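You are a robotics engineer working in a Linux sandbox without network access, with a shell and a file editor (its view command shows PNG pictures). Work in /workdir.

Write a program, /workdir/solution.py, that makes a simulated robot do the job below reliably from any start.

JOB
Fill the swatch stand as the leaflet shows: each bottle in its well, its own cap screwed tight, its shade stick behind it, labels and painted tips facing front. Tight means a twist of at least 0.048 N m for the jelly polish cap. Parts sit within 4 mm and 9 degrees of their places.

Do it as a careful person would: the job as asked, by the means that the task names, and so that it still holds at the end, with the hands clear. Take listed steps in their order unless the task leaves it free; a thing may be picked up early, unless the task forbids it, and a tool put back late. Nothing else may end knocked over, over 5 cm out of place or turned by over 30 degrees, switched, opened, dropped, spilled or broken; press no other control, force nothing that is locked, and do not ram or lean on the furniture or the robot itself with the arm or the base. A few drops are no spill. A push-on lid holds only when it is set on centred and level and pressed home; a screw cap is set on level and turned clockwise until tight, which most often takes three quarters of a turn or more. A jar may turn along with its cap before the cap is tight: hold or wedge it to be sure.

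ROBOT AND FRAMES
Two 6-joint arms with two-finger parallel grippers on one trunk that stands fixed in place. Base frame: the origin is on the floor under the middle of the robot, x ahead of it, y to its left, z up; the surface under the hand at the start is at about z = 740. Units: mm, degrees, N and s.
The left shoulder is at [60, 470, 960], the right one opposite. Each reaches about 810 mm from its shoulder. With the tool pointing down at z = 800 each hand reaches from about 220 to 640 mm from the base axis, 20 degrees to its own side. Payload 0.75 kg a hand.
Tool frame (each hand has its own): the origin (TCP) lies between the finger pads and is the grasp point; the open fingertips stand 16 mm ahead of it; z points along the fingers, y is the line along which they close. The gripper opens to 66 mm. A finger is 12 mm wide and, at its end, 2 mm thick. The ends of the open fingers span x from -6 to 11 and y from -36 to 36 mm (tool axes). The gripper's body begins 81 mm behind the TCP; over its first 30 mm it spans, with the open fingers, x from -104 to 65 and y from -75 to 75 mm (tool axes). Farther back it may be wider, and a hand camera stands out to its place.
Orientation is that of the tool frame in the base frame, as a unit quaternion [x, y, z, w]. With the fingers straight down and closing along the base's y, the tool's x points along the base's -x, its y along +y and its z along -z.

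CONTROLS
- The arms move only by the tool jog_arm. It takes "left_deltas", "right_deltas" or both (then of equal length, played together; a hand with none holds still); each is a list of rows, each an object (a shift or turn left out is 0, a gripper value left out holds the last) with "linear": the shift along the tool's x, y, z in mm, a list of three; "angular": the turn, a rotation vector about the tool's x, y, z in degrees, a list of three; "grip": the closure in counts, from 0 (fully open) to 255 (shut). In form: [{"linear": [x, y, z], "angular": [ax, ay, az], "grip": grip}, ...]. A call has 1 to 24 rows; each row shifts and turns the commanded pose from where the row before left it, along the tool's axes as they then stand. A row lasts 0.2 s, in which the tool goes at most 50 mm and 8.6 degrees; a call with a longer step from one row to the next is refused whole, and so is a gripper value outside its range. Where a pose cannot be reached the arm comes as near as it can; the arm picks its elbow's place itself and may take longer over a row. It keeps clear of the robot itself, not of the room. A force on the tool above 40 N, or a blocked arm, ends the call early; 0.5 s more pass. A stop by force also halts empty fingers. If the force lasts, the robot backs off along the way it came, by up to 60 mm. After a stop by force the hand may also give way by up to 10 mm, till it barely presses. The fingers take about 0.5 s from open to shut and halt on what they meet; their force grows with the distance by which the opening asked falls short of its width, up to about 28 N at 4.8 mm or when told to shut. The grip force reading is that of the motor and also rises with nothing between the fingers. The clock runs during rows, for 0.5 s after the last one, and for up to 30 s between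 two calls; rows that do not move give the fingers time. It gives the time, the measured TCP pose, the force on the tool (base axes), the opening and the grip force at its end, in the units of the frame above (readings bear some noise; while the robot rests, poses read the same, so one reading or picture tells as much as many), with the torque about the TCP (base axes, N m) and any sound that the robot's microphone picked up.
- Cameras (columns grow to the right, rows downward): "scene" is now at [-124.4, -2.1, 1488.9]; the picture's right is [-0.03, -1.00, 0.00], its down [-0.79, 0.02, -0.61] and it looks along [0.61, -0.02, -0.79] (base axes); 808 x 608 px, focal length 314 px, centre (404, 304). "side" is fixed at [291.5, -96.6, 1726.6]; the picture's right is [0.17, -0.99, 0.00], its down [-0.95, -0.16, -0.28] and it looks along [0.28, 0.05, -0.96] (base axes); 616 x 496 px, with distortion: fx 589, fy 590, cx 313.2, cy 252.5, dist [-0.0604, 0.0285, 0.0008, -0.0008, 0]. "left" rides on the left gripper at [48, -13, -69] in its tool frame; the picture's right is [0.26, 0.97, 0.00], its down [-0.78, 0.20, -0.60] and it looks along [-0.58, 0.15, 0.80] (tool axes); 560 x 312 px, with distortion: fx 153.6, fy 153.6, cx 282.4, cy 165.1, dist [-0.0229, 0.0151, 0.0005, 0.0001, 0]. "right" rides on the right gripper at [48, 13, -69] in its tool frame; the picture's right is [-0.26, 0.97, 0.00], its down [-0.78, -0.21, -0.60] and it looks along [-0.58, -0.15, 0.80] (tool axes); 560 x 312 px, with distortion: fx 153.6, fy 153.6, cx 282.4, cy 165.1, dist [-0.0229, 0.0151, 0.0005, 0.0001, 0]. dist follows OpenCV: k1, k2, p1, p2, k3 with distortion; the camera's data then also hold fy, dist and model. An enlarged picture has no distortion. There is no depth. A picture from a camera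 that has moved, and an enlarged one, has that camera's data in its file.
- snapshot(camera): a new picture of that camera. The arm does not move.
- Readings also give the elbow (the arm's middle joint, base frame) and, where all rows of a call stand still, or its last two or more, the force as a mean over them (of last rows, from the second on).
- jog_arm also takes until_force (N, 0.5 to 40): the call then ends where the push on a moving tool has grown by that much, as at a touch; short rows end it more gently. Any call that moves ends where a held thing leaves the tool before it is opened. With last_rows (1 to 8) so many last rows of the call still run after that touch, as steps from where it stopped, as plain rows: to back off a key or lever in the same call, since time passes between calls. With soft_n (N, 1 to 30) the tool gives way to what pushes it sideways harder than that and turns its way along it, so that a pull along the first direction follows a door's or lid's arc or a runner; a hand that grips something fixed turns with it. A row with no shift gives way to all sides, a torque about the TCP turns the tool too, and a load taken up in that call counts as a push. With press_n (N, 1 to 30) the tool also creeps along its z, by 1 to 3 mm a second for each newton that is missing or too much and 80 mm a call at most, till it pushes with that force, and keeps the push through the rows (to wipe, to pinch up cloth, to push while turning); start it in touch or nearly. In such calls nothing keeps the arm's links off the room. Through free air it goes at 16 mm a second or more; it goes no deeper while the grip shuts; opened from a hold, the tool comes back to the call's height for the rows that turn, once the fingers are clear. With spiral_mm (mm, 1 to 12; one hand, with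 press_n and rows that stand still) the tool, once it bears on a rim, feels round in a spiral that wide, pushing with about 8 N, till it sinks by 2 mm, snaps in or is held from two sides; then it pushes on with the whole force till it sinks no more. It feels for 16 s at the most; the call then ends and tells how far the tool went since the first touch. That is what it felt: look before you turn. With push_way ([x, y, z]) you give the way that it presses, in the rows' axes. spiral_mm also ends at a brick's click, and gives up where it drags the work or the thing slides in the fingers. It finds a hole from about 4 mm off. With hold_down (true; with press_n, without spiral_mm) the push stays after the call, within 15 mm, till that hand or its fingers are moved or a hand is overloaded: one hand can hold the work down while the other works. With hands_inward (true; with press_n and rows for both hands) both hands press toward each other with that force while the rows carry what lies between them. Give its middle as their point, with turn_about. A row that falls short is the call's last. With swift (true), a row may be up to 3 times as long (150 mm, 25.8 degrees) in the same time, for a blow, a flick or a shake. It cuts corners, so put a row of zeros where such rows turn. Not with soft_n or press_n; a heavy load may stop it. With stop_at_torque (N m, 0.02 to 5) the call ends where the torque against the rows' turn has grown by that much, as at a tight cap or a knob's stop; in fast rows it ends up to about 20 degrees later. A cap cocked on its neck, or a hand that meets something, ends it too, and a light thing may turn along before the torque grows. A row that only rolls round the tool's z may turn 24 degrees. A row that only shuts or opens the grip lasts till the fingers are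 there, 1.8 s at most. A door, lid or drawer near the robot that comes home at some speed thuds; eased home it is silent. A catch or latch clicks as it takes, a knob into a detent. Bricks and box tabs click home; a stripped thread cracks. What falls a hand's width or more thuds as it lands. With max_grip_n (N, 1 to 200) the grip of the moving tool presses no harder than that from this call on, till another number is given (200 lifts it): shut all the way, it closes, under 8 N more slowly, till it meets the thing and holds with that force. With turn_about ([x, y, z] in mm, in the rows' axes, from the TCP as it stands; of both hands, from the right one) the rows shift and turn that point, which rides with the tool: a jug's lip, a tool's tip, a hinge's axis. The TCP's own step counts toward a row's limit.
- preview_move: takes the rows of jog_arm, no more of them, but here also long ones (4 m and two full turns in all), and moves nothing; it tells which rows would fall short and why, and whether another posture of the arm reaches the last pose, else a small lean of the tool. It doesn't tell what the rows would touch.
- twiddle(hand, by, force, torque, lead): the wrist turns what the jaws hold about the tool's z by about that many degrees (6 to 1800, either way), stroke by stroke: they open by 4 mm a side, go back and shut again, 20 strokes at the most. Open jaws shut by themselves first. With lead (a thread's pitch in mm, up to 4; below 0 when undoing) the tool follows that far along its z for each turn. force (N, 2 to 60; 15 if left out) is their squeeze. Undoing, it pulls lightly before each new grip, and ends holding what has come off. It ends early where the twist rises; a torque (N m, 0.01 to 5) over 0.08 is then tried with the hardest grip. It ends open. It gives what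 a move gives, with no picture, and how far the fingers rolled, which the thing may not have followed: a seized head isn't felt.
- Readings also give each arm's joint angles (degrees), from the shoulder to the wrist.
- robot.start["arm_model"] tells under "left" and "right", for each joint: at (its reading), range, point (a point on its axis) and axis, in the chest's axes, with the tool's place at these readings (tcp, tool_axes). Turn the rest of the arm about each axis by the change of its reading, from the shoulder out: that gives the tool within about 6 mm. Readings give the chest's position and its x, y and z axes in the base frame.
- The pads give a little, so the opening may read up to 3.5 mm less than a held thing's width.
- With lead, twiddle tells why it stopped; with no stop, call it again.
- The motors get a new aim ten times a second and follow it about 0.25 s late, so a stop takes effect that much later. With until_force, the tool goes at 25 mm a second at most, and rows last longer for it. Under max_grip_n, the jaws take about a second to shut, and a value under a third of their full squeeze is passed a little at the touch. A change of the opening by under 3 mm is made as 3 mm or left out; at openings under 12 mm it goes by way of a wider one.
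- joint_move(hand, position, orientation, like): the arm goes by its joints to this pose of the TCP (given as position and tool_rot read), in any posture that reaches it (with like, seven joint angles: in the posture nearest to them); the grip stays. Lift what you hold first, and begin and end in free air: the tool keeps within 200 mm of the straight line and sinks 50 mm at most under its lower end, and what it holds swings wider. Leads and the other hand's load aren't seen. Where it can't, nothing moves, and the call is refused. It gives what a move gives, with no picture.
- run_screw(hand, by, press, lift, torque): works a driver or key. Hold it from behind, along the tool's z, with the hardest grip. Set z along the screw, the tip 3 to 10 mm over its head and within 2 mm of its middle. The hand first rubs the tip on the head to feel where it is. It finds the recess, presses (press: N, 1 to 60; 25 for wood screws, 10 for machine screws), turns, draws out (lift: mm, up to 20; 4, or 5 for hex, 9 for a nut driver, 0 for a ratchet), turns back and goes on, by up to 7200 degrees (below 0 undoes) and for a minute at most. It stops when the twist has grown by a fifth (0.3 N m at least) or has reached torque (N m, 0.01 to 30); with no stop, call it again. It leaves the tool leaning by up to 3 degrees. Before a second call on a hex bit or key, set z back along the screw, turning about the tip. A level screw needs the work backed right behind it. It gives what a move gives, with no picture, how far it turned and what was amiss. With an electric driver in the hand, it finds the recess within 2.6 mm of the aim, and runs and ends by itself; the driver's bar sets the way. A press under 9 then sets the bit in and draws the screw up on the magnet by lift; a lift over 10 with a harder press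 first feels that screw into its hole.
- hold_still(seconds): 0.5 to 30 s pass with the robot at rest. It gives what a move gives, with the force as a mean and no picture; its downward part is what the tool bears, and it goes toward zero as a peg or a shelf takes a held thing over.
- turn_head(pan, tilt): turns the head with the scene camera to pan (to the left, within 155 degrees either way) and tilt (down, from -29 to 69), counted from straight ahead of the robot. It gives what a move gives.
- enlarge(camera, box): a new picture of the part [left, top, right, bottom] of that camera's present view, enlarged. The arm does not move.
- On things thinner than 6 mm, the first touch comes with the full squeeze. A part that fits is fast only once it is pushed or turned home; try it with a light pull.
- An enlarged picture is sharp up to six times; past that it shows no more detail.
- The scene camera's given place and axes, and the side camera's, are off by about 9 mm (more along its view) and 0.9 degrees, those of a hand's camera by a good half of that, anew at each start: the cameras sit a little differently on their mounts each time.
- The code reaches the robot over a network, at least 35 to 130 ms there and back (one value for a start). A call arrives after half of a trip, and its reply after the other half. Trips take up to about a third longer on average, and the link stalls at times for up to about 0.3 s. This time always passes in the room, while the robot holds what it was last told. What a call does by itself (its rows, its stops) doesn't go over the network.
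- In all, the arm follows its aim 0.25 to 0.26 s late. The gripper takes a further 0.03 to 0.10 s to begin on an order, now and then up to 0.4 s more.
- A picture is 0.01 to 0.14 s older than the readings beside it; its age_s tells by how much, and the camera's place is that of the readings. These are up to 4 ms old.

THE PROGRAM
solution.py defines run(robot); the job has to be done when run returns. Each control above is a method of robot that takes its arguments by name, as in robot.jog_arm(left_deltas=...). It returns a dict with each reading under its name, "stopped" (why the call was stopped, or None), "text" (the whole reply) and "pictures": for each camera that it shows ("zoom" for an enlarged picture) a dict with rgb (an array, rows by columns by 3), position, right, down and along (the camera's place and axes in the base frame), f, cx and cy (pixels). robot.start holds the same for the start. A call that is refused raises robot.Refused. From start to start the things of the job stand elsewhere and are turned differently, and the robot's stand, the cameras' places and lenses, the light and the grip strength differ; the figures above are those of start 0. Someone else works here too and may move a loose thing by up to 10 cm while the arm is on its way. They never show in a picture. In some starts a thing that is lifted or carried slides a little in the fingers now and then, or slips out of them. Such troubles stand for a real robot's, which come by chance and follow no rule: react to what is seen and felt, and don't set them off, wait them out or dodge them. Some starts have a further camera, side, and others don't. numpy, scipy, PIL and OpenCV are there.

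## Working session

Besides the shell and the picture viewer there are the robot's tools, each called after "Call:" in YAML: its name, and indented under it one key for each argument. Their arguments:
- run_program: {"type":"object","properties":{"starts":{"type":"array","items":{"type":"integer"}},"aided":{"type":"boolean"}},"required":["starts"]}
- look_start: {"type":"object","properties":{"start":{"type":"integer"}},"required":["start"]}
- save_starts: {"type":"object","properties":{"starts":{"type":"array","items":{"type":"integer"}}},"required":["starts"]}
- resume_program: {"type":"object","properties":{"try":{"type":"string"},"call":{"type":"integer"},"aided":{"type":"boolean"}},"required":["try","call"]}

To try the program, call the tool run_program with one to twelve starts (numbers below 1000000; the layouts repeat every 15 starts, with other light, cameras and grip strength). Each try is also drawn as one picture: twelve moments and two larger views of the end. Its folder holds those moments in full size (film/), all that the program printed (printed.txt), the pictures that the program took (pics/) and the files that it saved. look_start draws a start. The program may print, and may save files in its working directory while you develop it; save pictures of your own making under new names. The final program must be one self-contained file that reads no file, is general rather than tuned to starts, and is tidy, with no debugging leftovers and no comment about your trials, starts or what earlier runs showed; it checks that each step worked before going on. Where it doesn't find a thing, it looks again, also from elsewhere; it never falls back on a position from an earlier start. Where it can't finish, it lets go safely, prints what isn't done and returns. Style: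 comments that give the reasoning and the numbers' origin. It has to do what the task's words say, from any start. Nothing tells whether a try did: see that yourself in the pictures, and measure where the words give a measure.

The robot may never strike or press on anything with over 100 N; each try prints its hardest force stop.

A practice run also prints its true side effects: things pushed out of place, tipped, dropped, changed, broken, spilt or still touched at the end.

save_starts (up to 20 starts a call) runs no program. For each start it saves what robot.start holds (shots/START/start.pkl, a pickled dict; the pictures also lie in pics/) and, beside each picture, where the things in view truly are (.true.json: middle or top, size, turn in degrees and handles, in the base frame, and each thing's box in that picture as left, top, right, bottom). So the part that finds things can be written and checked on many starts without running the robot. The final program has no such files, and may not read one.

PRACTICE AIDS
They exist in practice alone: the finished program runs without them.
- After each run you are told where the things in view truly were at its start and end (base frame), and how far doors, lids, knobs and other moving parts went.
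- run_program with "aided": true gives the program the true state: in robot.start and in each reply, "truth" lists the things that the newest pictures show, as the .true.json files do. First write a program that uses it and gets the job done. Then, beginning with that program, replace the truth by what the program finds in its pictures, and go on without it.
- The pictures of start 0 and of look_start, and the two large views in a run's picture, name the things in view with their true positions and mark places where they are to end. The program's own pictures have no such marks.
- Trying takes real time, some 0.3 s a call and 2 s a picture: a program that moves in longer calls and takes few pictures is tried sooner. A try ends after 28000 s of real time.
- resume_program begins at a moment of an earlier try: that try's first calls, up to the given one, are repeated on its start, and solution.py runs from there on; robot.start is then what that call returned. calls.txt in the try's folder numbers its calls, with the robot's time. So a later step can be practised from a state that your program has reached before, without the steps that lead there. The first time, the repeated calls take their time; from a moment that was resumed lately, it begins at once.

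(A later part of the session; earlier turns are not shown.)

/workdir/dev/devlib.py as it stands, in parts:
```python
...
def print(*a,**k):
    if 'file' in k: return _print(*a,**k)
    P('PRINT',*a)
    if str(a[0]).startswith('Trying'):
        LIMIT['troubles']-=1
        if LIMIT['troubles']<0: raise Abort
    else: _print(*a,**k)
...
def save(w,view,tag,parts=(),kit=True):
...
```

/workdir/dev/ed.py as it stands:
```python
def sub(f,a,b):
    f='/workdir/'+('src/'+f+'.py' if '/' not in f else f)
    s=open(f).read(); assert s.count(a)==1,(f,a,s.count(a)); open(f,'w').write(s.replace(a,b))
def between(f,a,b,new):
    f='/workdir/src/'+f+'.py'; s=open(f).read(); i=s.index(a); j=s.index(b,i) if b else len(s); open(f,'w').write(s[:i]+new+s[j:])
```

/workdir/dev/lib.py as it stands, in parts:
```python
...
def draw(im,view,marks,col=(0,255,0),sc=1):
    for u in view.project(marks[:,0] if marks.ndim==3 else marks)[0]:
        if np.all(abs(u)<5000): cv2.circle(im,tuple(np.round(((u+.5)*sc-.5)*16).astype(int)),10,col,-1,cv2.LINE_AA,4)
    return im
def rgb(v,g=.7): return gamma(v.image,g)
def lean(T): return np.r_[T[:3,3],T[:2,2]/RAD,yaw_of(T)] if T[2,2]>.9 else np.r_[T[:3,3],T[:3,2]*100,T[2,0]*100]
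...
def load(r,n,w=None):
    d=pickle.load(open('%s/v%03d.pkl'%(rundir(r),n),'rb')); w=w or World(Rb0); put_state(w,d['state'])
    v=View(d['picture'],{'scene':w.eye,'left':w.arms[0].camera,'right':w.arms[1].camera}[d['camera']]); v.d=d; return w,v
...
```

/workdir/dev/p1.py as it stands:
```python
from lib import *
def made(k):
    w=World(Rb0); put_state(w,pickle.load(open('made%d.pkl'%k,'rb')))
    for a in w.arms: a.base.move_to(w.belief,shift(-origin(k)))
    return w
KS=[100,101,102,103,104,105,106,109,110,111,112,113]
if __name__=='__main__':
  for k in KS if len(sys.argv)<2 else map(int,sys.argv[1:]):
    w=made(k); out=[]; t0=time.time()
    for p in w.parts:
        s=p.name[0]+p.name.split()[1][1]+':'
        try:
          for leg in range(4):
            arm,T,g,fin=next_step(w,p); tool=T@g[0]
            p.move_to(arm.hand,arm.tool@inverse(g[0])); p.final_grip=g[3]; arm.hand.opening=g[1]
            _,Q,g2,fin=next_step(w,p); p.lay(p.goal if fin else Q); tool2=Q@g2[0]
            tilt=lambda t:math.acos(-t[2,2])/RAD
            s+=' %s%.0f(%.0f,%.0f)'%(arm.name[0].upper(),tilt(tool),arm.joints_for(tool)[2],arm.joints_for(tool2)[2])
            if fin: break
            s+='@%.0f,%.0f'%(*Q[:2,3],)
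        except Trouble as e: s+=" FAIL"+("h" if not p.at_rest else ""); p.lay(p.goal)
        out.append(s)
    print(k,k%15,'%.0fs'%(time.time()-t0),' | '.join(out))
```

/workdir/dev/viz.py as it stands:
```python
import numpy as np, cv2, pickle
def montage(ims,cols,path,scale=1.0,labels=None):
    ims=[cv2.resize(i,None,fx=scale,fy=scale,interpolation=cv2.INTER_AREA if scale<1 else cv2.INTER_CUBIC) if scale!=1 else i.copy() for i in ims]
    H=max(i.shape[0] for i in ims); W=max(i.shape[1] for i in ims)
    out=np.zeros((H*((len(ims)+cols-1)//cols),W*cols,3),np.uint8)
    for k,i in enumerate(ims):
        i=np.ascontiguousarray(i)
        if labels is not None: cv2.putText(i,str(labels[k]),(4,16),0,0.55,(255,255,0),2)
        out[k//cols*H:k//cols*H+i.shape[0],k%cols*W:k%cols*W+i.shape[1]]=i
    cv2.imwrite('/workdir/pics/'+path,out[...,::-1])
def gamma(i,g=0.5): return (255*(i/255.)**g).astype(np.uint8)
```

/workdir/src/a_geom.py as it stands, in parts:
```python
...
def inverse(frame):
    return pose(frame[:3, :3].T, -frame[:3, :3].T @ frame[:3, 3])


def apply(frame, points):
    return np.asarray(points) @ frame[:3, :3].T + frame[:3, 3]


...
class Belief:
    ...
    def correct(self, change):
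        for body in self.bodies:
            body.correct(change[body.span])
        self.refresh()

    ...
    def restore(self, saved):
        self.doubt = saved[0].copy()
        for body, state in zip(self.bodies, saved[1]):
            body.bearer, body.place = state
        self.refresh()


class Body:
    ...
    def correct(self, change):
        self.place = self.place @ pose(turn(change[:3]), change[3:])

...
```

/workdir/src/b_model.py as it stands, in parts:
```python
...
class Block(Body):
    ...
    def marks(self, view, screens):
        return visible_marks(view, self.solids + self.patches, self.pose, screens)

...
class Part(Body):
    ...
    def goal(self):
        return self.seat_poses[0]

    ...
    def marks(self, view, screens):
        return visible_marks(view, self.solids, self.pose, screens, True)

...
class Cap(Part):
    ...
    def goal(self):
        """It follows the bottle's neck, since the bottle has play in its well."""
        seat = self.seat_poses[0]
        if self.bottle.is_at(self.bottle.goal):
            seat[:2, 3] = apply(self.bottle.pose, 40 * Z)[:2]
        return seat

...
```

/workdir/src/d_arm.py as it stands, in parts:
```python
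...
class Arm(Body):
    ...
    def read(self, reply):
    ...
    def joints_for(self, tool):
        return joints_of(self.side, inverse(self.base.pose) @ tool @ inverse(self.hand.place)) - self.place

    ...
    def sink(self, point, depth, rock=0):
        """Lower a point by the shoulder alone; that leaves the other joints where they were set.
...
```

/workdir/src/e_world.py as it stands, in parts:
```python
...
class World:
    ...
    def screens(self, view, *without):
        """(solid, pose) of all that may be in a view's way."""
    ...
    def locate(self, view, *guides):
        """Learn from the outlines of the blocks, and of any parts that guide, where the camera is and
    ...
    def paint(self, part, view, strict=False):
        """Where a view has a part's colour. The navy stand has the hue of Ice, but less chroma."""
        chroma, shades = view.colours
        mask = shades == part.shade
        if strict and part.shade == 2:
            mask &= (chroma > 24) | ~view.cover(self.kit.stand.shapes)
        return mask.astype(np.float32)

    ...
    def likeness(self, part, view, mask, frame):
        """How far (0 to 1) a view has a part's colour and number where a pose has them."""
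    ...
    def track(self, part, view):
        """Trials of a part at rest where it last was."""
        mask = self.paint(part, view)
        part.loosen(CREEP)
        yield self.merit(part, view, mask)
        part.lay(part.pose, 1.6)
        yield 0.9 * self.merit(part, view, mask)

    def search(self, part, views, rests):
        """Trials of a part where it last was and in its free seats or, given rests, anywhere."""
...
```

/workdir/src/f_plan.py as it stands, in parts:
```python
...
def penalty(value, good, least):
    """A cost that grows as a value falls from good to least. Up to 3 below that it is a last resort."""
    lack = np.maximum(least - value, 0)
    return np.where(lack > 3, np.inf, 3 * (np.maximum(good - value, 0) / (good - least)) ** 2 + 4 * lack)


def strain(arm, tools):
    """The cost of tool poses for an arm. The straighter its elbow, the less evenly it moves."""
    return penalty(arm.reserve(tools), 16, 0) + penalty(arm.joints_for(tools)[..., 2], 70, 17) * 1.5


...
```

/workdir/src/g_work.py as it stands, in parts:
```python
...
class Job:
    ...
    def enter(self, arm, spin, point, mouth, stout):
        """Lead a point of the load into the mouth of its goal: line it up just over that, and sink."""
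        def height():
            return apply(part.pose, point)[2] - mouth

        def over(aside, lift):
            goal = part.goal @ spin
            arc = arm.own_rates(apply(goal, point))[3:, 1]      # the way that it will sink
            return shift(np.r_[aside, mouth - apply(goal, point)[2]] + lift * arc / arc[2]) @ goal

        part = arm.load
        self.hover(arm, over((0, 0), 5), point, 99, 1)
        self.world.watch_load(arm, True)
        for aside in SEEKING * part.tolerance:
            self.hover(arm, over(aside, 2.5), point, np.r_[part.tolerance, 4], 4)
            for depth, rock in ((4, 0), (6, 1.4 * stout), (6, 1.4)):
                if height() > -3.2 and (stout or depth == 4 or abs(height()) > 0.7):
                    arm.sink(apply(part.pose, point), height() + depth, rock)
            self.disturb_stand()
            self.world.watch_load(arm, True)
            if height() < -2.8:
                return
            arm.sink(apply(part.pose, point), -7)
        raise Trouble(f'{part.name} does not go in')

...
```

```bash
cd /workdir; python - <<'E'
import glob,re,collections
C=collections.Counter()
for f in sorted(glob.glob('runs/04[1-6]_*/out.txt')+glob.glob('runs/05[05]_*/out.txt')+glob.glob('runs/049*/out.txt')):
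    L=open(f).read().split('\n'); k=int(f.split('start')[1].split('/')[0])%15
    for a,b in zip(L,L[1:]):
        if a[:3] in('PUT','TAK') and b.startswith(' plan'):
            m=re.search(r'plan (\w+) tilt (\d+) res (-?\d+) elbow (\d+)',b); r=int(m[3])
            if r<8: C[(a.split()[0],a.split()[1],a.split()[2],'far' if k in(3,12,13,14) else 'L11' if k==11 else 'near',m[1],m[2],r,m[4],'final' in b)]+=1
for k in sorted(C): print(*k,C[k])
E
cd dev; python - <<'E'
from lib import *
for n in (26,28,32,36):
    w,v=load('p048_start750011',n); arm=w.arms[0]; p=w.parts[1]; print(arm.joints,arm.joints_for(p.goal@inverse(p.place)))
E
```

```text
PUT bottle 02 L11 left 61 1 45 True 1
PUT bottle 02 far left 61 7 50 True 1
PUT bottle 03 far right 58 5 48 True 1
PUT bottle 03 far right 61 7 52 True 1
PUT bottle 03 near left 52 6 44 True 1
PUT cap 01 far right 58 6 45 True 1
PUT cap 01 far right 63 7 46 True 1
PUT cap 01 far right 65 5 48 True 1
PUT stick 02 L11 left 55 7 38 True 1
PUT stick 02 far left 54 7 38 True 1
PUT stick 03 far right 59 5 41 True 1
PUT stick 03 far right 61 4 41 True 1
TAKE cap 01 near right 29 -1 29 False 1
TAKE cap 04 near right 25 1 112 False 1
[ 57.67  63.89  46.11 -58.37  54.38  91.08] [ 57.79  67.7   45.95 -62.1   53.26  96.4 ]
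[ 58.01  67.94  41.14 -57.92  57.47  92.81] [ 57.85  68.44  43.99 -60.86  54.79  94.99]
[ 58.25  68.92  37.88 -57.39  59.64  92.24] [ 57.87  68.7   43.38 -60.44  55.16  94.72]
[ 58.2   69.04  35.95 -56.89  60.67  90.83] [ 57.7   69.91  39.51 -56.04  57.24  91.05]
```

```bash
cd /workdir/dev; cat > /tmp/e.py <<'E'
from ed import *
sub('f_plan','''    """The cost of tool poses for an arm. The straighter its elbow, the less evenly it moves."""
    return penalty(arm.reserve(tools), 16, 0) + penalty(arm.joints_for(tools)[..., 2], 70, 17) * 1.5''',
'''    """The cost of tool poses for an arm. The straighter its elbow, the less evenly it moves; and
    right at a joint's limit, it has no room to correct."""
    reserve, elbow = arm.reserve(tools), arm.joints_for(tools)[..., 2]
    return penalty(reserve, 16, 0) + penalty(reserve, 6, 0) * 2 + penalty(elbow, 70, 17) * 1.5''')
sub('g_work','''            if height() < -2.8:
                return
            arm.sink(apply(part.pose, point), -7)''','''            # A brush also sinks beside the neck, but then it is over 6 mm off the middle.
            if height() < -2.8 and np.linalg.norm(apply(part.pose - part.goal @ spin, point)[:2]) < 3.5:
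                return
            arm.sink(apply(part.pose, point), min(height(), 0) - 7)''')
E
PYTHONPATH=. python /tmp/e.py; grep -n "^def apply" -A3 ../src/a_geom.py; grep -n "strain\|def penalty" ../src/*.py; cd ..; grep -h -B1 "ENTERED" runs/04[1-6]_*/out.txt runs/05[05]*/out.txt | grep held | python -c "
import sys,re,numpy as np
W=np.array([46*(2.5-i) for i in range(6)])
out=[]
for l in sys.stdin:
    m=re.search(r'at \[([^\]]*)\]',l)
    if not m: continue
    v=np.array(m[1].split(),float); x,y,z,lx,ly=v[:5]
    dy=(y-W)[abs(y-W).argmin()]
    kind='stick' if x>25 else 'brush' if z>38 else 'rim' if z>10 else 'bottle'
    if kind=='stick': x-=44.7
    if kind=='brush': x-=24*np.radians(lx); dy-=24*np.radians(ly)
    out.append((kind,np.hypot(x,dy)))
for k in('bottle','brush','rim','stick'):
    d=np.array([d for kk,d in out if kk==k]); print(k,len(d),np.percentile(d,[50,90,99,100]).round(1))
"
```

```text
61:def apply(frame, points):
62-    return np.asarray(points) @ frame[:3, :3].T + frame[:3, 3]
63-
64-
../src/f_plan.py:12:def penalty(value, good, least):
../src/f_plan.py:18:def strain(arm, tools):
../src/f_plan.py:51:    costs = np.array([strain(arm, tools) for arm in arms])          # arm, place, spin, grasp
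../src/g_work.py:237:        long one saves time, but one that strains the arm would drag the stand about."""
../src/g_work.py:244:                     for tool, cost in zip(tools, strain(arm, np.array(tools)))]
bottle 117 [1.1 1.9 3.1 7.1]
brush 77 [ 1.5  2.9  9.5 18.6]
rim 77 [ 1.   1.8  7.3 19.2]
stick 74 [1.3 2.4 3.1 3.2]
```

```bash
cd /workdir; python - <<'E'
import glob,re,numpy as np
W=np.array([46*(2.5-i) for i in range(6)]); out=[]
for f in sorted(glob.glob('runs/04[1-9]_*/out.txt')+glob.glob('runs/05[05]_*/out.txt')):
    L=open(f).read().split('\n')
    for i,l in enumerate(L):
        if l.startswith('PUT'):
            st=np.array(re.search(r'stand \[([^\]]*)\]',l)[1].split(),float); name=l[4:14]
        if 'ENTERED' in l and 'held' in L[i-1]:
            m=re.search(r'at \[([^\]]*)\]',L[i-1]); v=np.array(m[1].split(),float); x,y,z,lx,ly=v[:5]
            wy=W[int(name.split()[1])-1]
            kind='stick' if x>25 else 'brush' if z>38 else 'rim' if z>10 else 'bottle'
            dx=x-st[0]+np.radians(st[2])*wy; dy=y-wy-st[1]
            if kind=='stick': dx-=44.7; dy-=44.7*np.radians(st[2])
            if kind=='brush': dx-=24*np.radians(lx); dy-=24*np.radians(ly)
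            out.append((kind,np.hypot(dx,dy)))
            if np.hypot(dx,dy)>2.5: print(f[5:22],i,name,kind,'%.1f %.1f'%(dx,dy),st,l,L[i+1][:70])
for k in('bottle','brush','rim','stick'):
    d=np.array([d for kk,d in out if kk==k]); print(k,len(d),np.percentile(d,[50,90,99,100]).round(1))
E
```

```text
041_start300000/o 257 cap 02 Cor brush 1.1 -2.5 [-0.8  1.6  0.2]   ENTERED 9    nudge (-0.0 -0.4 0)
041_start300001/o 659 stick 06 R stick 2.2 -1.4 [ 0.5  0.3 -0.6]   ENTERED 12   lower [ 0.2 -0.1  0.2  1.6  0.5  3.1] at [  46.  -115.6  -15.9]
041_start300004/o 261 cap 02 Cor brush 1.8 -2.3 [-1.6  2.2  0.3]   ENTERED 8    nudge (-0.0 0.2 -2)
041_start300004/o 266 cap 02 Cor rim 3.2 -1.4 [-1.6  2.2  0.3]   ENTERED 9   see 163 #459 98.7. 0.4 0.84 d [-0.1  0.   0.   0.5  0.2  2.5] at [ 0
041_start300005/o 214 cap 01 Sno brush -1.3 -3.0 [-1.1  1.  -0. ]   ENTERED 8    nudge (-0.1 -0.1 -0)
041_start300006/o 218 cap 01 Sno rim 1.1 -2.4 [-1.   0.7 -0.1]   ENTERED 8   see 137 #364 98.6. 0.4 0.78/0.75 d [-0.1  0.1 -0.  -0.2 -0.3 -1.2] a
041_start300007/o 277 cap 02 Cor brush -0.2 -2.5 [-1.7  2.7  0.4]   ENTERED 9    nudge (0.0 -0.4 0)
041_start300007/o 325 cap 03 Ice brush -3.8 -2.8 [-1.8 -0.3  0.5]   ENTERED 7    nudge (-0.7 -0.8 -0)
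041_start300008/o 233 cap 01 Sno brush -2.5 -0.6 [ 2.9  0.7 -0.6]   ENTERED 10    nudge (-1.2 0.5 0)
041_start300010/o 267 cap 02 Cor rim 1.8 -1.8 [-2.4  2.4  0.8]   ENTERED 7   lower [-0.1 -0.   0.1  0.   1.   2.9] at [-1.3 70.8 21.9]
041_start300010/o 311 cap 03 Ice brush 2.1 -1.6 [-2.3 -0.4  0.7]   ENTERED 7    nudge (0.4 -0.1 1)
041_start300011/o 312 cap 03 Ice brush -2.2 -1.6 [-0.6  0.   0.1]   ENTERED 8    nudge (-0.4 -1.4 -2)
041_start300013/o 287 cap 02 Cor brush 3.2 -0.4 [-1.2 -0.8  0.2]   ENTERED 17    nudge (0.1 -0.4 -0)
041_start300013/o 394 cap 04 Blu brush -0.2 -3.1 [-0.4  0.  -0. ]   ENTERED 8    nudge (-1.6 -1.5 -1)
041_start300013/o 490 cap 06 Ree brush -1.9 -2.2 [-1.5 -1.  -0.1]   ENTERED 8    nudge (0.2 -0.5 -0)Traceback (most recent call last):
  File "<stdin>", line 9, in <module>
TypeError: 'NoneType' object is not subscriptable
```

```bash
cd /workdir; python - <<'E'
import glob,re,numpy as np
W=np.array([46*(2.5-i) for i in range(6)]); out=[]
for f in sorted(glob.glob('runs/04[1-9]_*/out.txt')+glob.glob('runs/05[05]_*/out.txt')):
    L=open(f).read().split('\n')
    for i,l in enumerate(L):
        if l.startswith('PUT'):
            st=np.array(re.search(r'stand \[([^\]]*)\]',l)[1].split(),float); name=l[4:14]
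        if 'ENTERED' in l and 'held' in L[i-1]:
            m=re.search(r'at \[([^\]]*)\]',L[i-1])
            if not m: continue
            v=np.array(m[1].split(),float); x,y,z,lx,ly=v[:5]
            wy=W[int(name.split()[1])-1]
            kind='stick' if x>25 else 'brush' if z>38 else 'rim' if z>10 else 'bottle'
            dx=x-st[0]+np.radians(st[2])*wy; dy=y-wy-st[1]
            if kind=='stick': dx-=44.7; dy-=44.7*np.radians(st[2])
            if kind=='brush': dx-=24*np.radians(lx); dy-=24*np.radians(ly)
            out.append((kind,np.hypot(dx,dy)))
            if np.hypot(dx,dy)>3: print(f[5:22],i,name,kind,'%.1f %.1f'%(dx,dy),st,l,L[i+1][:70])
for k in('bottle','brush','rim','stick'):
    d=np.array([d for kk,d in out if kk==k]); print(k,len(d),np.percentile(d,[50,90,99,100]).round(1))
E
sed -n 316,332p runs/041_start300007/out.txt | cut -c1-220
```

```text
041_start300004/o 266 cap 02 Cor rim 3.2 -1.4 [-1.6  2.2  0.3]   ENTERED 9   see 163 #459 98.7. 0.4 0.84 d [-0.1  0.   0.   0.5  0.2  2.5] at [ 0
041_start300005/o 214 cap 01 Sno brush -1.3 -3.0 [-1.1  1.  -0. ]   ENTERED 8    nudge (-0.1 -0.1 -0)
041_start300007/o 325 cap 03 Ice brush -3.8 -2.8 [-1.8 -0.3  0.5]   ENTERED 7    nudge (-0.7 -0.8 -0)
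041_start300013/o 287 cap 02 Cor brush 3.2 -0.4 [-1.2 -0.8  0.2]   ENTERED 17    nudge (0.1 -0.4 -0)
041_start300013/o 394 cap 04 Blu brush -0.2 -3.1 [-0.4  0.  -0. ]   ENTERED 8    nudge (-1.6 -1.5 -1)
046_start17/out.t 68 cap 01 Sno brush -3.2 -5.0 [17.1 -7.  -0.2]   ENTERED 8    nudge (-1.4 0.3 0)
046_start17/out.t 73 cap 01 Sno rim -2.3 -4.8 [17.1 -7.  -0.2]   ENTERED 10   lower [ 0.5  0.3  0.1 -0.3  0.9  2.5] at [ 14.8 105.   21.5]
046_start2/out.tx 55 bottle 02  bottle 9.6 -24.6 [-10.6  25.7  -0.1]   ENTERED 8   lower [-0.3 -0.1  0.1  0.7 -1.3  1.3] at [ -0.2  68.5 -12.7]
046_start2/out.tx 88 cap 01 Sno rim 2.4 -2.0 [-0.7  0.2  0.1]   ENTERED 7   lower [ 0.2 -0.   0.2  0.5  1.1  2.9] at [  1.4 114.6  21.9]
bottle 129 [ 1.1  1.9  2.5 26.4]
brush 89 [1.3 2.6 4.9 5.9]
rim 89 [1.1 2.1 3.7 5.3]
stick 86 [0.9 1.6 2.5 2.6]
  glance 186 98998 0.4
  shut 15.10 25.90
  held 187 #570 96989 0.8 0.78/0.76/0.79 d [ 0.7  0.  -0.1  0.6  0.6  0.5] at [ -61.6 -190.1   41.7    0.    -0.3    0.1] 
PUT cap 03 Ice  #570 clock 1112 real 1470 cpu 108 stand [-1.8 -0.3  0.5]
 plan right tilt 35 res 18 elbow 68 [ -2.  22.  20.   0.   0. -29.] final cpu 0.0
  held 188 189 #574 98.0. 0.9 987.5 3.1 0.90/0.71 d [ 0.4  0.2 -0.1  0.7 -0.3 -0.3] at [ -0.7  21.   63.2   0.1   0.3 -29.2] 
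   nudge (-0.4 0.4 -1)
  held 190 191 #577 97.0. 0.0 986.5 0.1 0.79/0.70/0.81/0.68/0.80/0.70 d [ 0.2  0.   0.1 -0.   0.   0.1] at [ -1.3  24.3  55.4   0.   -0.  -29.4] 
   nudge (-0.0 0.2 1) v(-4.1 -3.1 -7.6)
  held 192 193 #581 97... 0.1 986.5 0.2 0.80/0.57/0.75/0.62/0.72/0.66 d [ 0.   0.   0.1  0.1 -0.  -0. ] at [ -5.4  20.2  43.4   1.    0.8 -29.5] 
  ENTERED 7
   nudge (-0.7 -0.8 -0)
  held 194 195 #584 97... 0.2 987.6 0.1 0.94/0.73 d [-0.1 -0.   0.  -0.1 -0.2 -0.1] at [ -1.7  23.   31.6   0.    0.  -29.2] 
   nudge (0.8 -1.6 -0) (-0.2 -0.2 -0) v(-0.4 0.8 0.7) w(-1.4 -0.8 -4.8)
  held 196 197 #590 97... 0.3 986.6 0.2 0.80/0.66/0.93/0.70/0.91/0.72 d [ 1.2 -2.   0.2  1.3  0.3 -0.1] at [ -1.8  22.8  22.1  -1.6  -0.3 -29.7] 
  ENTERED 9
  see 198 #593 97... 0.4 0.84 d [-0.2 -0.  -0.   0.5 -0.2  1.9] at [-1.2 23.4 21.9 -0.   0.2  0.4] 
```

```bash
cd /workdir/dev; cat > r7.py <<'E'
from lib import *
w,v=load('055_start750012',114); p=w.parts[4]; w.locate(v); m=w.paint(p,v)
im=rgb(v); draw(im,v,p.marks(v,w.screens(v,p)),(255,255,0))
b=w.belief.save()
for x in w.track(p,v): print(x,lean(p.pose),w.likeness(p,v,m,p.pose)); w.belief.restore(b)
print(w.paint(p,v,True).sum(),m.sum(), len(p.marks(v,w.screens(v,p))))
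im2=np.dstack([m*255]*3).astype(np.uint8)
import cv2
cv2.imwrite('/workdir/pics/a.png',cv2.resize(np.hstack([im[::-1,::-1],im2[::-1,::-1]]),None,fx=1.3,fy=1.3)[...,::-1])
E
python r7.py
```

```text
0.07911132405768431 [-130.27   50.18  -32.19   -0.05   -0.01   93.39] 0.25843032525510207
0.13471994301707477 [-130.88   52.17  -32.47    0.05    0.03   94.19] 0.37816124355670105
2430.0 2430.0 98
```

View /workdir/pics/a.png

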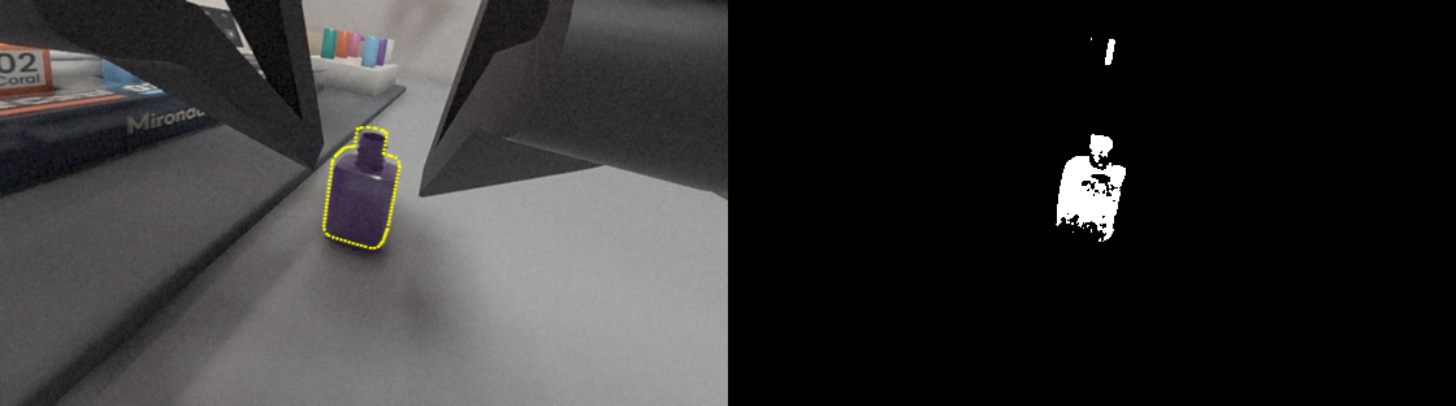

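```bash
cd /workdir; cat runs/048_start750013/printed.txt; (python dev/post.py 048_start750013 5000 > /tmp/post13.txt 2>&1 &) ; cd dev; for k in 102 101 103 104; do echo "== $k"; OMP_NUM_THREADS=1 python fake.py $k 2>&1 | tail -8 | cut -c1-1200; done
```

```text
Trying again, since stick 03 Ice does not go all the way down.
The stand is filled and the caps are tight.
== 102
tab1 1/29; pub1 0/26; tab2 0/22; pub2 0/24; tab2 0/23; pub2 0/27; tab3 0/22; pub3 0/25; tab3 1/41; pub3 0/26; tab4 1/43; pub4 0/25; tab4 1/39; pub4 0/26; tab5 0/33; pub5 0/25; tab5 0/29; pub5 1/31; tab6 0/37; pub6 0/25; tab6 1/38; pub6 0/27; tac1 1/33; puc1 2/45; [ left 36 0 -80]tic1 1/171; tac2 0/28; puc2 1/40; [ right 44 60 20]tic2 1/218; tac3 0/27; puc3 0/39; [ right 44 80 0]tic3 1/153; tac4 1/28; puc4 1/40; [ right 36 80 0]tic4 1/157; tac5 1/26; puc5 1/39; [ right 36 90 -20]tic5 2/141; tac6 1/22; puc6 1/35; [ right 28 90 -20]tic6 1/143; tas1 1/24; pus1 1/32; tas1 0/34; pus1 1/36; tas2 0/22; pus2 1/28; tas3 1/41; pus3 1/31; tas4 1/39; pus4 3/34; tas4 1/32; pus4 2/35; tas5 2/38; pus5 1/31; tas5 0/32; pus5 2/36; tas6 0/24; pus6 0/26; The stand is filled and the caps are tight.
2692.199999999809 797
== 101
pus4 2/38; tas5 1/39; 
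SHORT 2.3 left [ 79. 195.  85.] [-116.  137.    1.]
pus5 1/34; tas5 0/33; 
SHORT 2.0 right [-117.  140.   11.] [ 39. -69.  98.]
pus5 3/38; tas6 1/25; 
SHORT 3.0 right [  83. -238.   87.] [  46. -115.   99.]
pus6 1/26; The stand is filled and the caps are tight.
2532.999999999891 748
== 103
tab1 1/28; pub1 0/26; tab2 0/21; pub2 0/27; tab3 0/22; pub3 1/25; tab3 1/41; pub3 0/26; tab4 1/34; pub4 1/28; tab4 0/30; pub4 1/32; tab5 1/34; pub5 1/30; tab5 0/32; pub5 1/30; tab6 0/33; pub6 1/25; tab6 0/29; pub6 1/31; tac1 2/33; puc1 2/45; [ left 36 0 -80]tic1 2/171; tac2 1/34; puc2 1/40; [ right 44 60 20]tic2 2/218; tac3 1/27; puc3 1/39; [ right 44 80 0]tic3 2/153; tac4 1/28; puc4 1/40; [ right 36 80 0]tic4 1/157; tac5 1/26; puc5 1/39; [ right 36 90 -20]tic5 2/141; tac6 0/22; puc6 0/35; [ right 28 90 -20]tic6 2/143; tas1 1/24; pus1 2/33; tas1 1/33; pus1 2/36; tas2 1/22; pus2 1/28; tas3 2/42; pus3 1/31; tas4 2/39; pus4 1/32; tas4 0/32; pus4 1/37; tas5 1/38; pus5 1/31; tas5 0/32; pus5 2/36; tas6 0/24; pus6 0/26; The stand is filled and the caps are tight.
2642.7999999998374 787
== 104
tab1 0/28; pub1 0/26; tab2 1/28; pub2 0/22; tab2 1/30; pub2 1/26; tab3 1/24; pub3 1/25; tab3 1/34; pub3 2/32; tab4 1/43; pub4 1/25; tab4 1/39; pub4 1/26; tab5 1/38; pub5 0/25; tab5 0/38; pub5 0/26; tab6 1/31; pub6 0/23; tab6 0/30; pub6 1/30; tac1 1/32; puc1 2/45; [ left 36 0 -80]tic1 2/171; tac2 1/34; puc2 1/40; [ right 44 60 20]tic2 2/218; tac3 1/27; puc3 1/39; [ right 44 80 0]tic3 1/153; tac4 1/28; puc4 1/40; [ right 36 80 0]tic4 1/157; tac5 1/26; puc5 1/39; [ right 36 90 -20]tic5 2/141; tac6 0/22; puc6 0/35; [ right 28 90 -20]tic6 2/143; tas1 0/24; pus1 2/33; tas1 1/33; pus1 2/36; tas2 0/22; pus2 1/28; tas3 2/42; pus3 1/30; tas4 2/40; pus4 1/33; tas4 0/31; pus4 1/36; tas5 1/38; pus5 1/31; tas5 0/32; pus5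 1/36; tas6 0/24; pus6 0/26; The stand is filled and the caps are tight.
2708.9999999997967 804
```

```bash
cd /workdir/dev; ls made1*.pkl; f(){ for k in 102 101 100 105 106; do OMP_NUM_THREADS=1 python fake.py $k 2>&1 | tr '\n' ' ' | sed -E 's/ [0-9]+\/[0-9]+;//g; s/SHORT ([0-9.]+) [a-z]+ \[[^]]*\] \[[^]]*\]/S\1/g; s/ta([bcs][0-9])/\1/g; s/pu[bcs][0-9]//g; s/tic[0-9]//g; s/  +/ /g'; echo; done; }; f > /tmp/new.txt; sed -i 's/penalty(reserve, 6, 0) \* 2/penalty(reserve, 99, -99) * 0/' ../src/f_plan.py; f > /tmp/old.txt; sed -i 's/penalty(reserve, 99, -99) \* 0/penalty(reserve, 6, 0) * 2/' ../src/f_plan.py; paste -d'\n' /tmp/old.txt /tmp/new.txt; grep -n "penalty(reserve" ../src/f_plan.py; cat /tmp/post13.txt
```

```text
made100.pkl
made101.pkl
made102.pkl
made103.pkl
made104.pkl
made105.pkl
made106.pkl
made109.pkl
made110.pkl
made111.pkl
made112.pkl
made113.pkl
/workdir/src/f_plan.py:22: RuntimeWarning: invalid value encountered in multiply return penalty(reserve, 16, 0) + penalty(reserve, 99, -99) * 0 + penalty(elbow, 70, 17) * 1.5 b1 b2 b2 b3 b3 b4 b4 b5 b5 b6 b6 c1 [ left 36 0 -80] c2 [ right 44 60 20] c3 [ right 44 80 0] c4 [ right 36 80 0] c5 [ right 36 90 -20] c6 [ right 28 90 -20] s1 s1 s2 s3 s4 s4 s5 s5 s6 The stand is filled and the caps are tight. 2692.199999999809 797 
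b1 b2 b2 b3 b3 b4 b4 b5 b5 b6 b6 c1 [ left 36 0 -80] c2 [ right 44 60 20] c3 [ right 44 80 0] c4 [ right 36 80 0] c5 [ right 36 90 -20] c6 [ right 28 90 -20] s1 s1 s2 s3 s4 s4 s5 s5 s6 The stand is filled and the caps are tight. 2692.199999999809 797 
/workdir/src/f_plan.py:22: RuntimeWarning: invalid value encountered in multiply return penalty(reserve, 16, 0) + penalty(reserve, 99, -99) * 0 + penalty(elbow, 70, 17) * 1.5 b1 b2 b2 b3 b3 b4 b4 b5 b5 b6 b6 c1 [ left 36 0 -90] c2 [ right 36 90 0] c3 [ right 28 100 -20] c4 [ right 28 100 -20] c5 [ right 20 90 -30] c6 [ right 20 70 -50] s1 s2 s3 s4 S2.3 s4 S2.0 s5 S2.3 s5 S2.0 s6 S3.0 The stand is filled and the caps are tight. 2532.999999999891 748 
b1 b2 b2 b3 b3 b4 b4 b5 b5 b6 b6 c1 [ left 36 0 -90] c2 [ right 36 90 0] c3 [ right 28 100 -20] c4 [ right 28 100 -20] c5 [ right 20 90 -30] c6 [ right 20 70 -50] s1 s2 s3 s4 S2.3 s4 S2.0 s5 S2.3 s5 S2.0 s6 S3.0 The stand is filled and the caps are tight. 2532.999999999891 748 
/workdir/src/f_plan.py:22: RuntimeWarning: invalid value encountered in multiply return penalty(reserve, 16, 0) + penalty(reserve, 99, -99) * 0 + penalty(elbow, 70, 17) * 1.5 b1 b2 b2 b3 b3 b4 b4 b5 b5 b6 b6 c1 [ left 36 20 -100] c2 [ right 44 90 10] c3 [ right 36 90 0] c4 [ right 36 100 -20] c5 [ right 28 100 -20] c6 [ right 20 90 -30] s1 s1 S1.8 s2 s3 s4 s4 S1.7 s5 s5 S1.8 s6 S2.9 The stand is filled and the caps are tight. 2600.399999999863 767 
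b1 b2 b2 b3 b3 b4 b4 b5 b5 b6 b6 c1 [ left 36 20 -100] c2 [ right 44 90 10] c3 [ right 36 90 0] c4 [ right 36 100 -20] c5 [ right 28 100 -20] c6 [ right 20 90 -30] s1 s1 S1.8 s2 s3 s4 s4 S1.7 s5 s5 S1.8 s6 S2.9 The stand is filled and the caps are tight. 2600.399999999863 767 
/workdir/src/f_plan.py:22: RuntimeWarning: invalid value encountered in multiply return penalty(reserve, 16, 0) + penalty(reserve, 99, -99) * 0 + penalty(elbow, 70, 17) * 1.5 b1 b2 b3 b3 b4 b4 b5 b5 b6 b6 c1 [ left 36 20 -100] c2 [ right 44 90 10] c3 [ right 36 90 0] c4 [ right 36 100 -20] c5 [ right 28 100 -20] c6 [ right 20 90 -30] s1 s1 S1.6 s2 s3 s4 s4 S1.7 s5 s5 S1.8 s6 S2.9 The stand is filled and the caps are tight. 2524.599999999905 751 
b1 b2 b3 b3 b4 b4 b5 b5 b6 b6 c1 [ left 36 20 -100] c2 [ right 44 90 10] c3 [ right 36 90 0] c4 [ right 36 100 -20] c5 [ right 28 100 -20] c6 [ right 20 90 -30] s1 s1 S1.6 s2 s3 s4 s4 S1.7 s5 s5 S1.8 s6 S2.9 The stand is filled and the caps are tight. 2524.599999999905 751 
/workdir/src/f_plan.py:22: RuntimeWarning: invalid value encountered in multiply return penalty(reserve, 16, 0) + penalty(reserve, 99, -99) * 0 + penalty(elbow, 70, 17) * 1.5 b1 b2 b3 b3 b4 b4 b5 b5 b6 b6 c1 [ left 36 20 -100] c2 [ right 44 90 10] c3 [ right 36 90 0] c4 [ right 36 100 -20] c5 [ right 28 100 -20] c6 [ right 20 90 -30] s1 s1 S2.1 s2 s3 s4 s4 S1.8 s5 s5 S1.7 s6 S4.5 The stand is filled and the caps are tight. 2546.9999999998895 757 
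b1 b2 b3 b3 b4 b4 b5 b5 b6 b6 c1 [ left 36 20 -100] c2 [ right 44 90 10] c3 [ right 36 90 0] c4 [ right 36 100 -20] c5 [ right 28 100 -20] c6 [ right 20 90 -30] s1 s1 S2.1 s2 s3 s4 s4 S1.8 s5 s5 S1.7 s6 S4.5 The stand is filled and the caps are tight. 2546.9999999998895 757 
22:    return penalty(reserve, 16, 0) + penalty(reserve, 6, 0) * 2 + penalty(elbow, 70, 17) * 1.5
CRASH
```

```bash
cd /workdir; tail -25 runs/p048_start750013/out.txt | cut -c1-200; grep -m3 -B8 SKIP runs/p048_start750013/out.txt | cut -c1-200
```

```text
SKIP 1337 scene
SKIP 1343 scene
SKIP 1344 scene
SKIP 1348 scene
Traceback (most recent call last):
  File "<string>", line 159, in run
  File "<string>", line 1943, in run
  File "<string>", line 1933, in work
  File "<string>", line 1922, in finish
  File "<string>", line 1910, in attempt
  File "<string>", line 76, in <lambda>
  File "<string>", line 121, in _
  File "<string>", line 1893, in recover
  File "<string>", line 76, in <lambda>
  File "<string>", line 121, in _
  File "<string>", line 1622, in look_round
  File "<string>", line 1418, in survey
  File "<string>", line 595, in look
  File "<string>", line 42, in f
  File "/workdir/dev/post.py", line 35, in enlarge
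    p=pic(FILES.pop(0)); x,y,z=p['position']
          ~~~~~~~~~^^^
IndexError: pop from empty list

END #303 clock 0 real 221 cpu 123 pics 127
  see 23 #74 97.5. 1.9 0.83 d [0.  0.  0.3 0.1 0.2 0.1] at [-61.  189.4 -24.    0.   -0.   -1.7] 
   nudge (0.1 -0.2 -0) [94:1]
  glance 24 97.0. 0.8
  shut 19.91 0.00
   nudge [98:1]
  held 25 #79 87.5. 0.5 0.65/0.71/0.72 d [ 1.   0.6  0.3 -0.1 -0.4 -0.3] at [-61.1 188.8   3.8   0.7  -1.1  -1.2] 
PUT bottle 02 Coral  #79 clock 0 real 58 cpu 31 stand [-0.6  0.8  0.2]
 plan left tilt 61 res 12 elbow 54 [ -1.  70. -13.   0.   0.   0.] final cpu 0.1
SKIP 100 left
SKIP 101 left
SKIP 104 left
```

```bash
cd /workdir; cat src/[a-y]_*.py > solution.py; python -m pyflakes solution.py 2>&1 | head; awk 'length>120' solution.py; wc -l solution.py; python -c "import solution"; rm -rf __pycache__; cp solution.py final_v2.py; df -h /workdir | tail -1
```

```text
python3.13: No module named pyflakes
1989 solution.py
/dev/vda        252G   34G   48G  42% /
```

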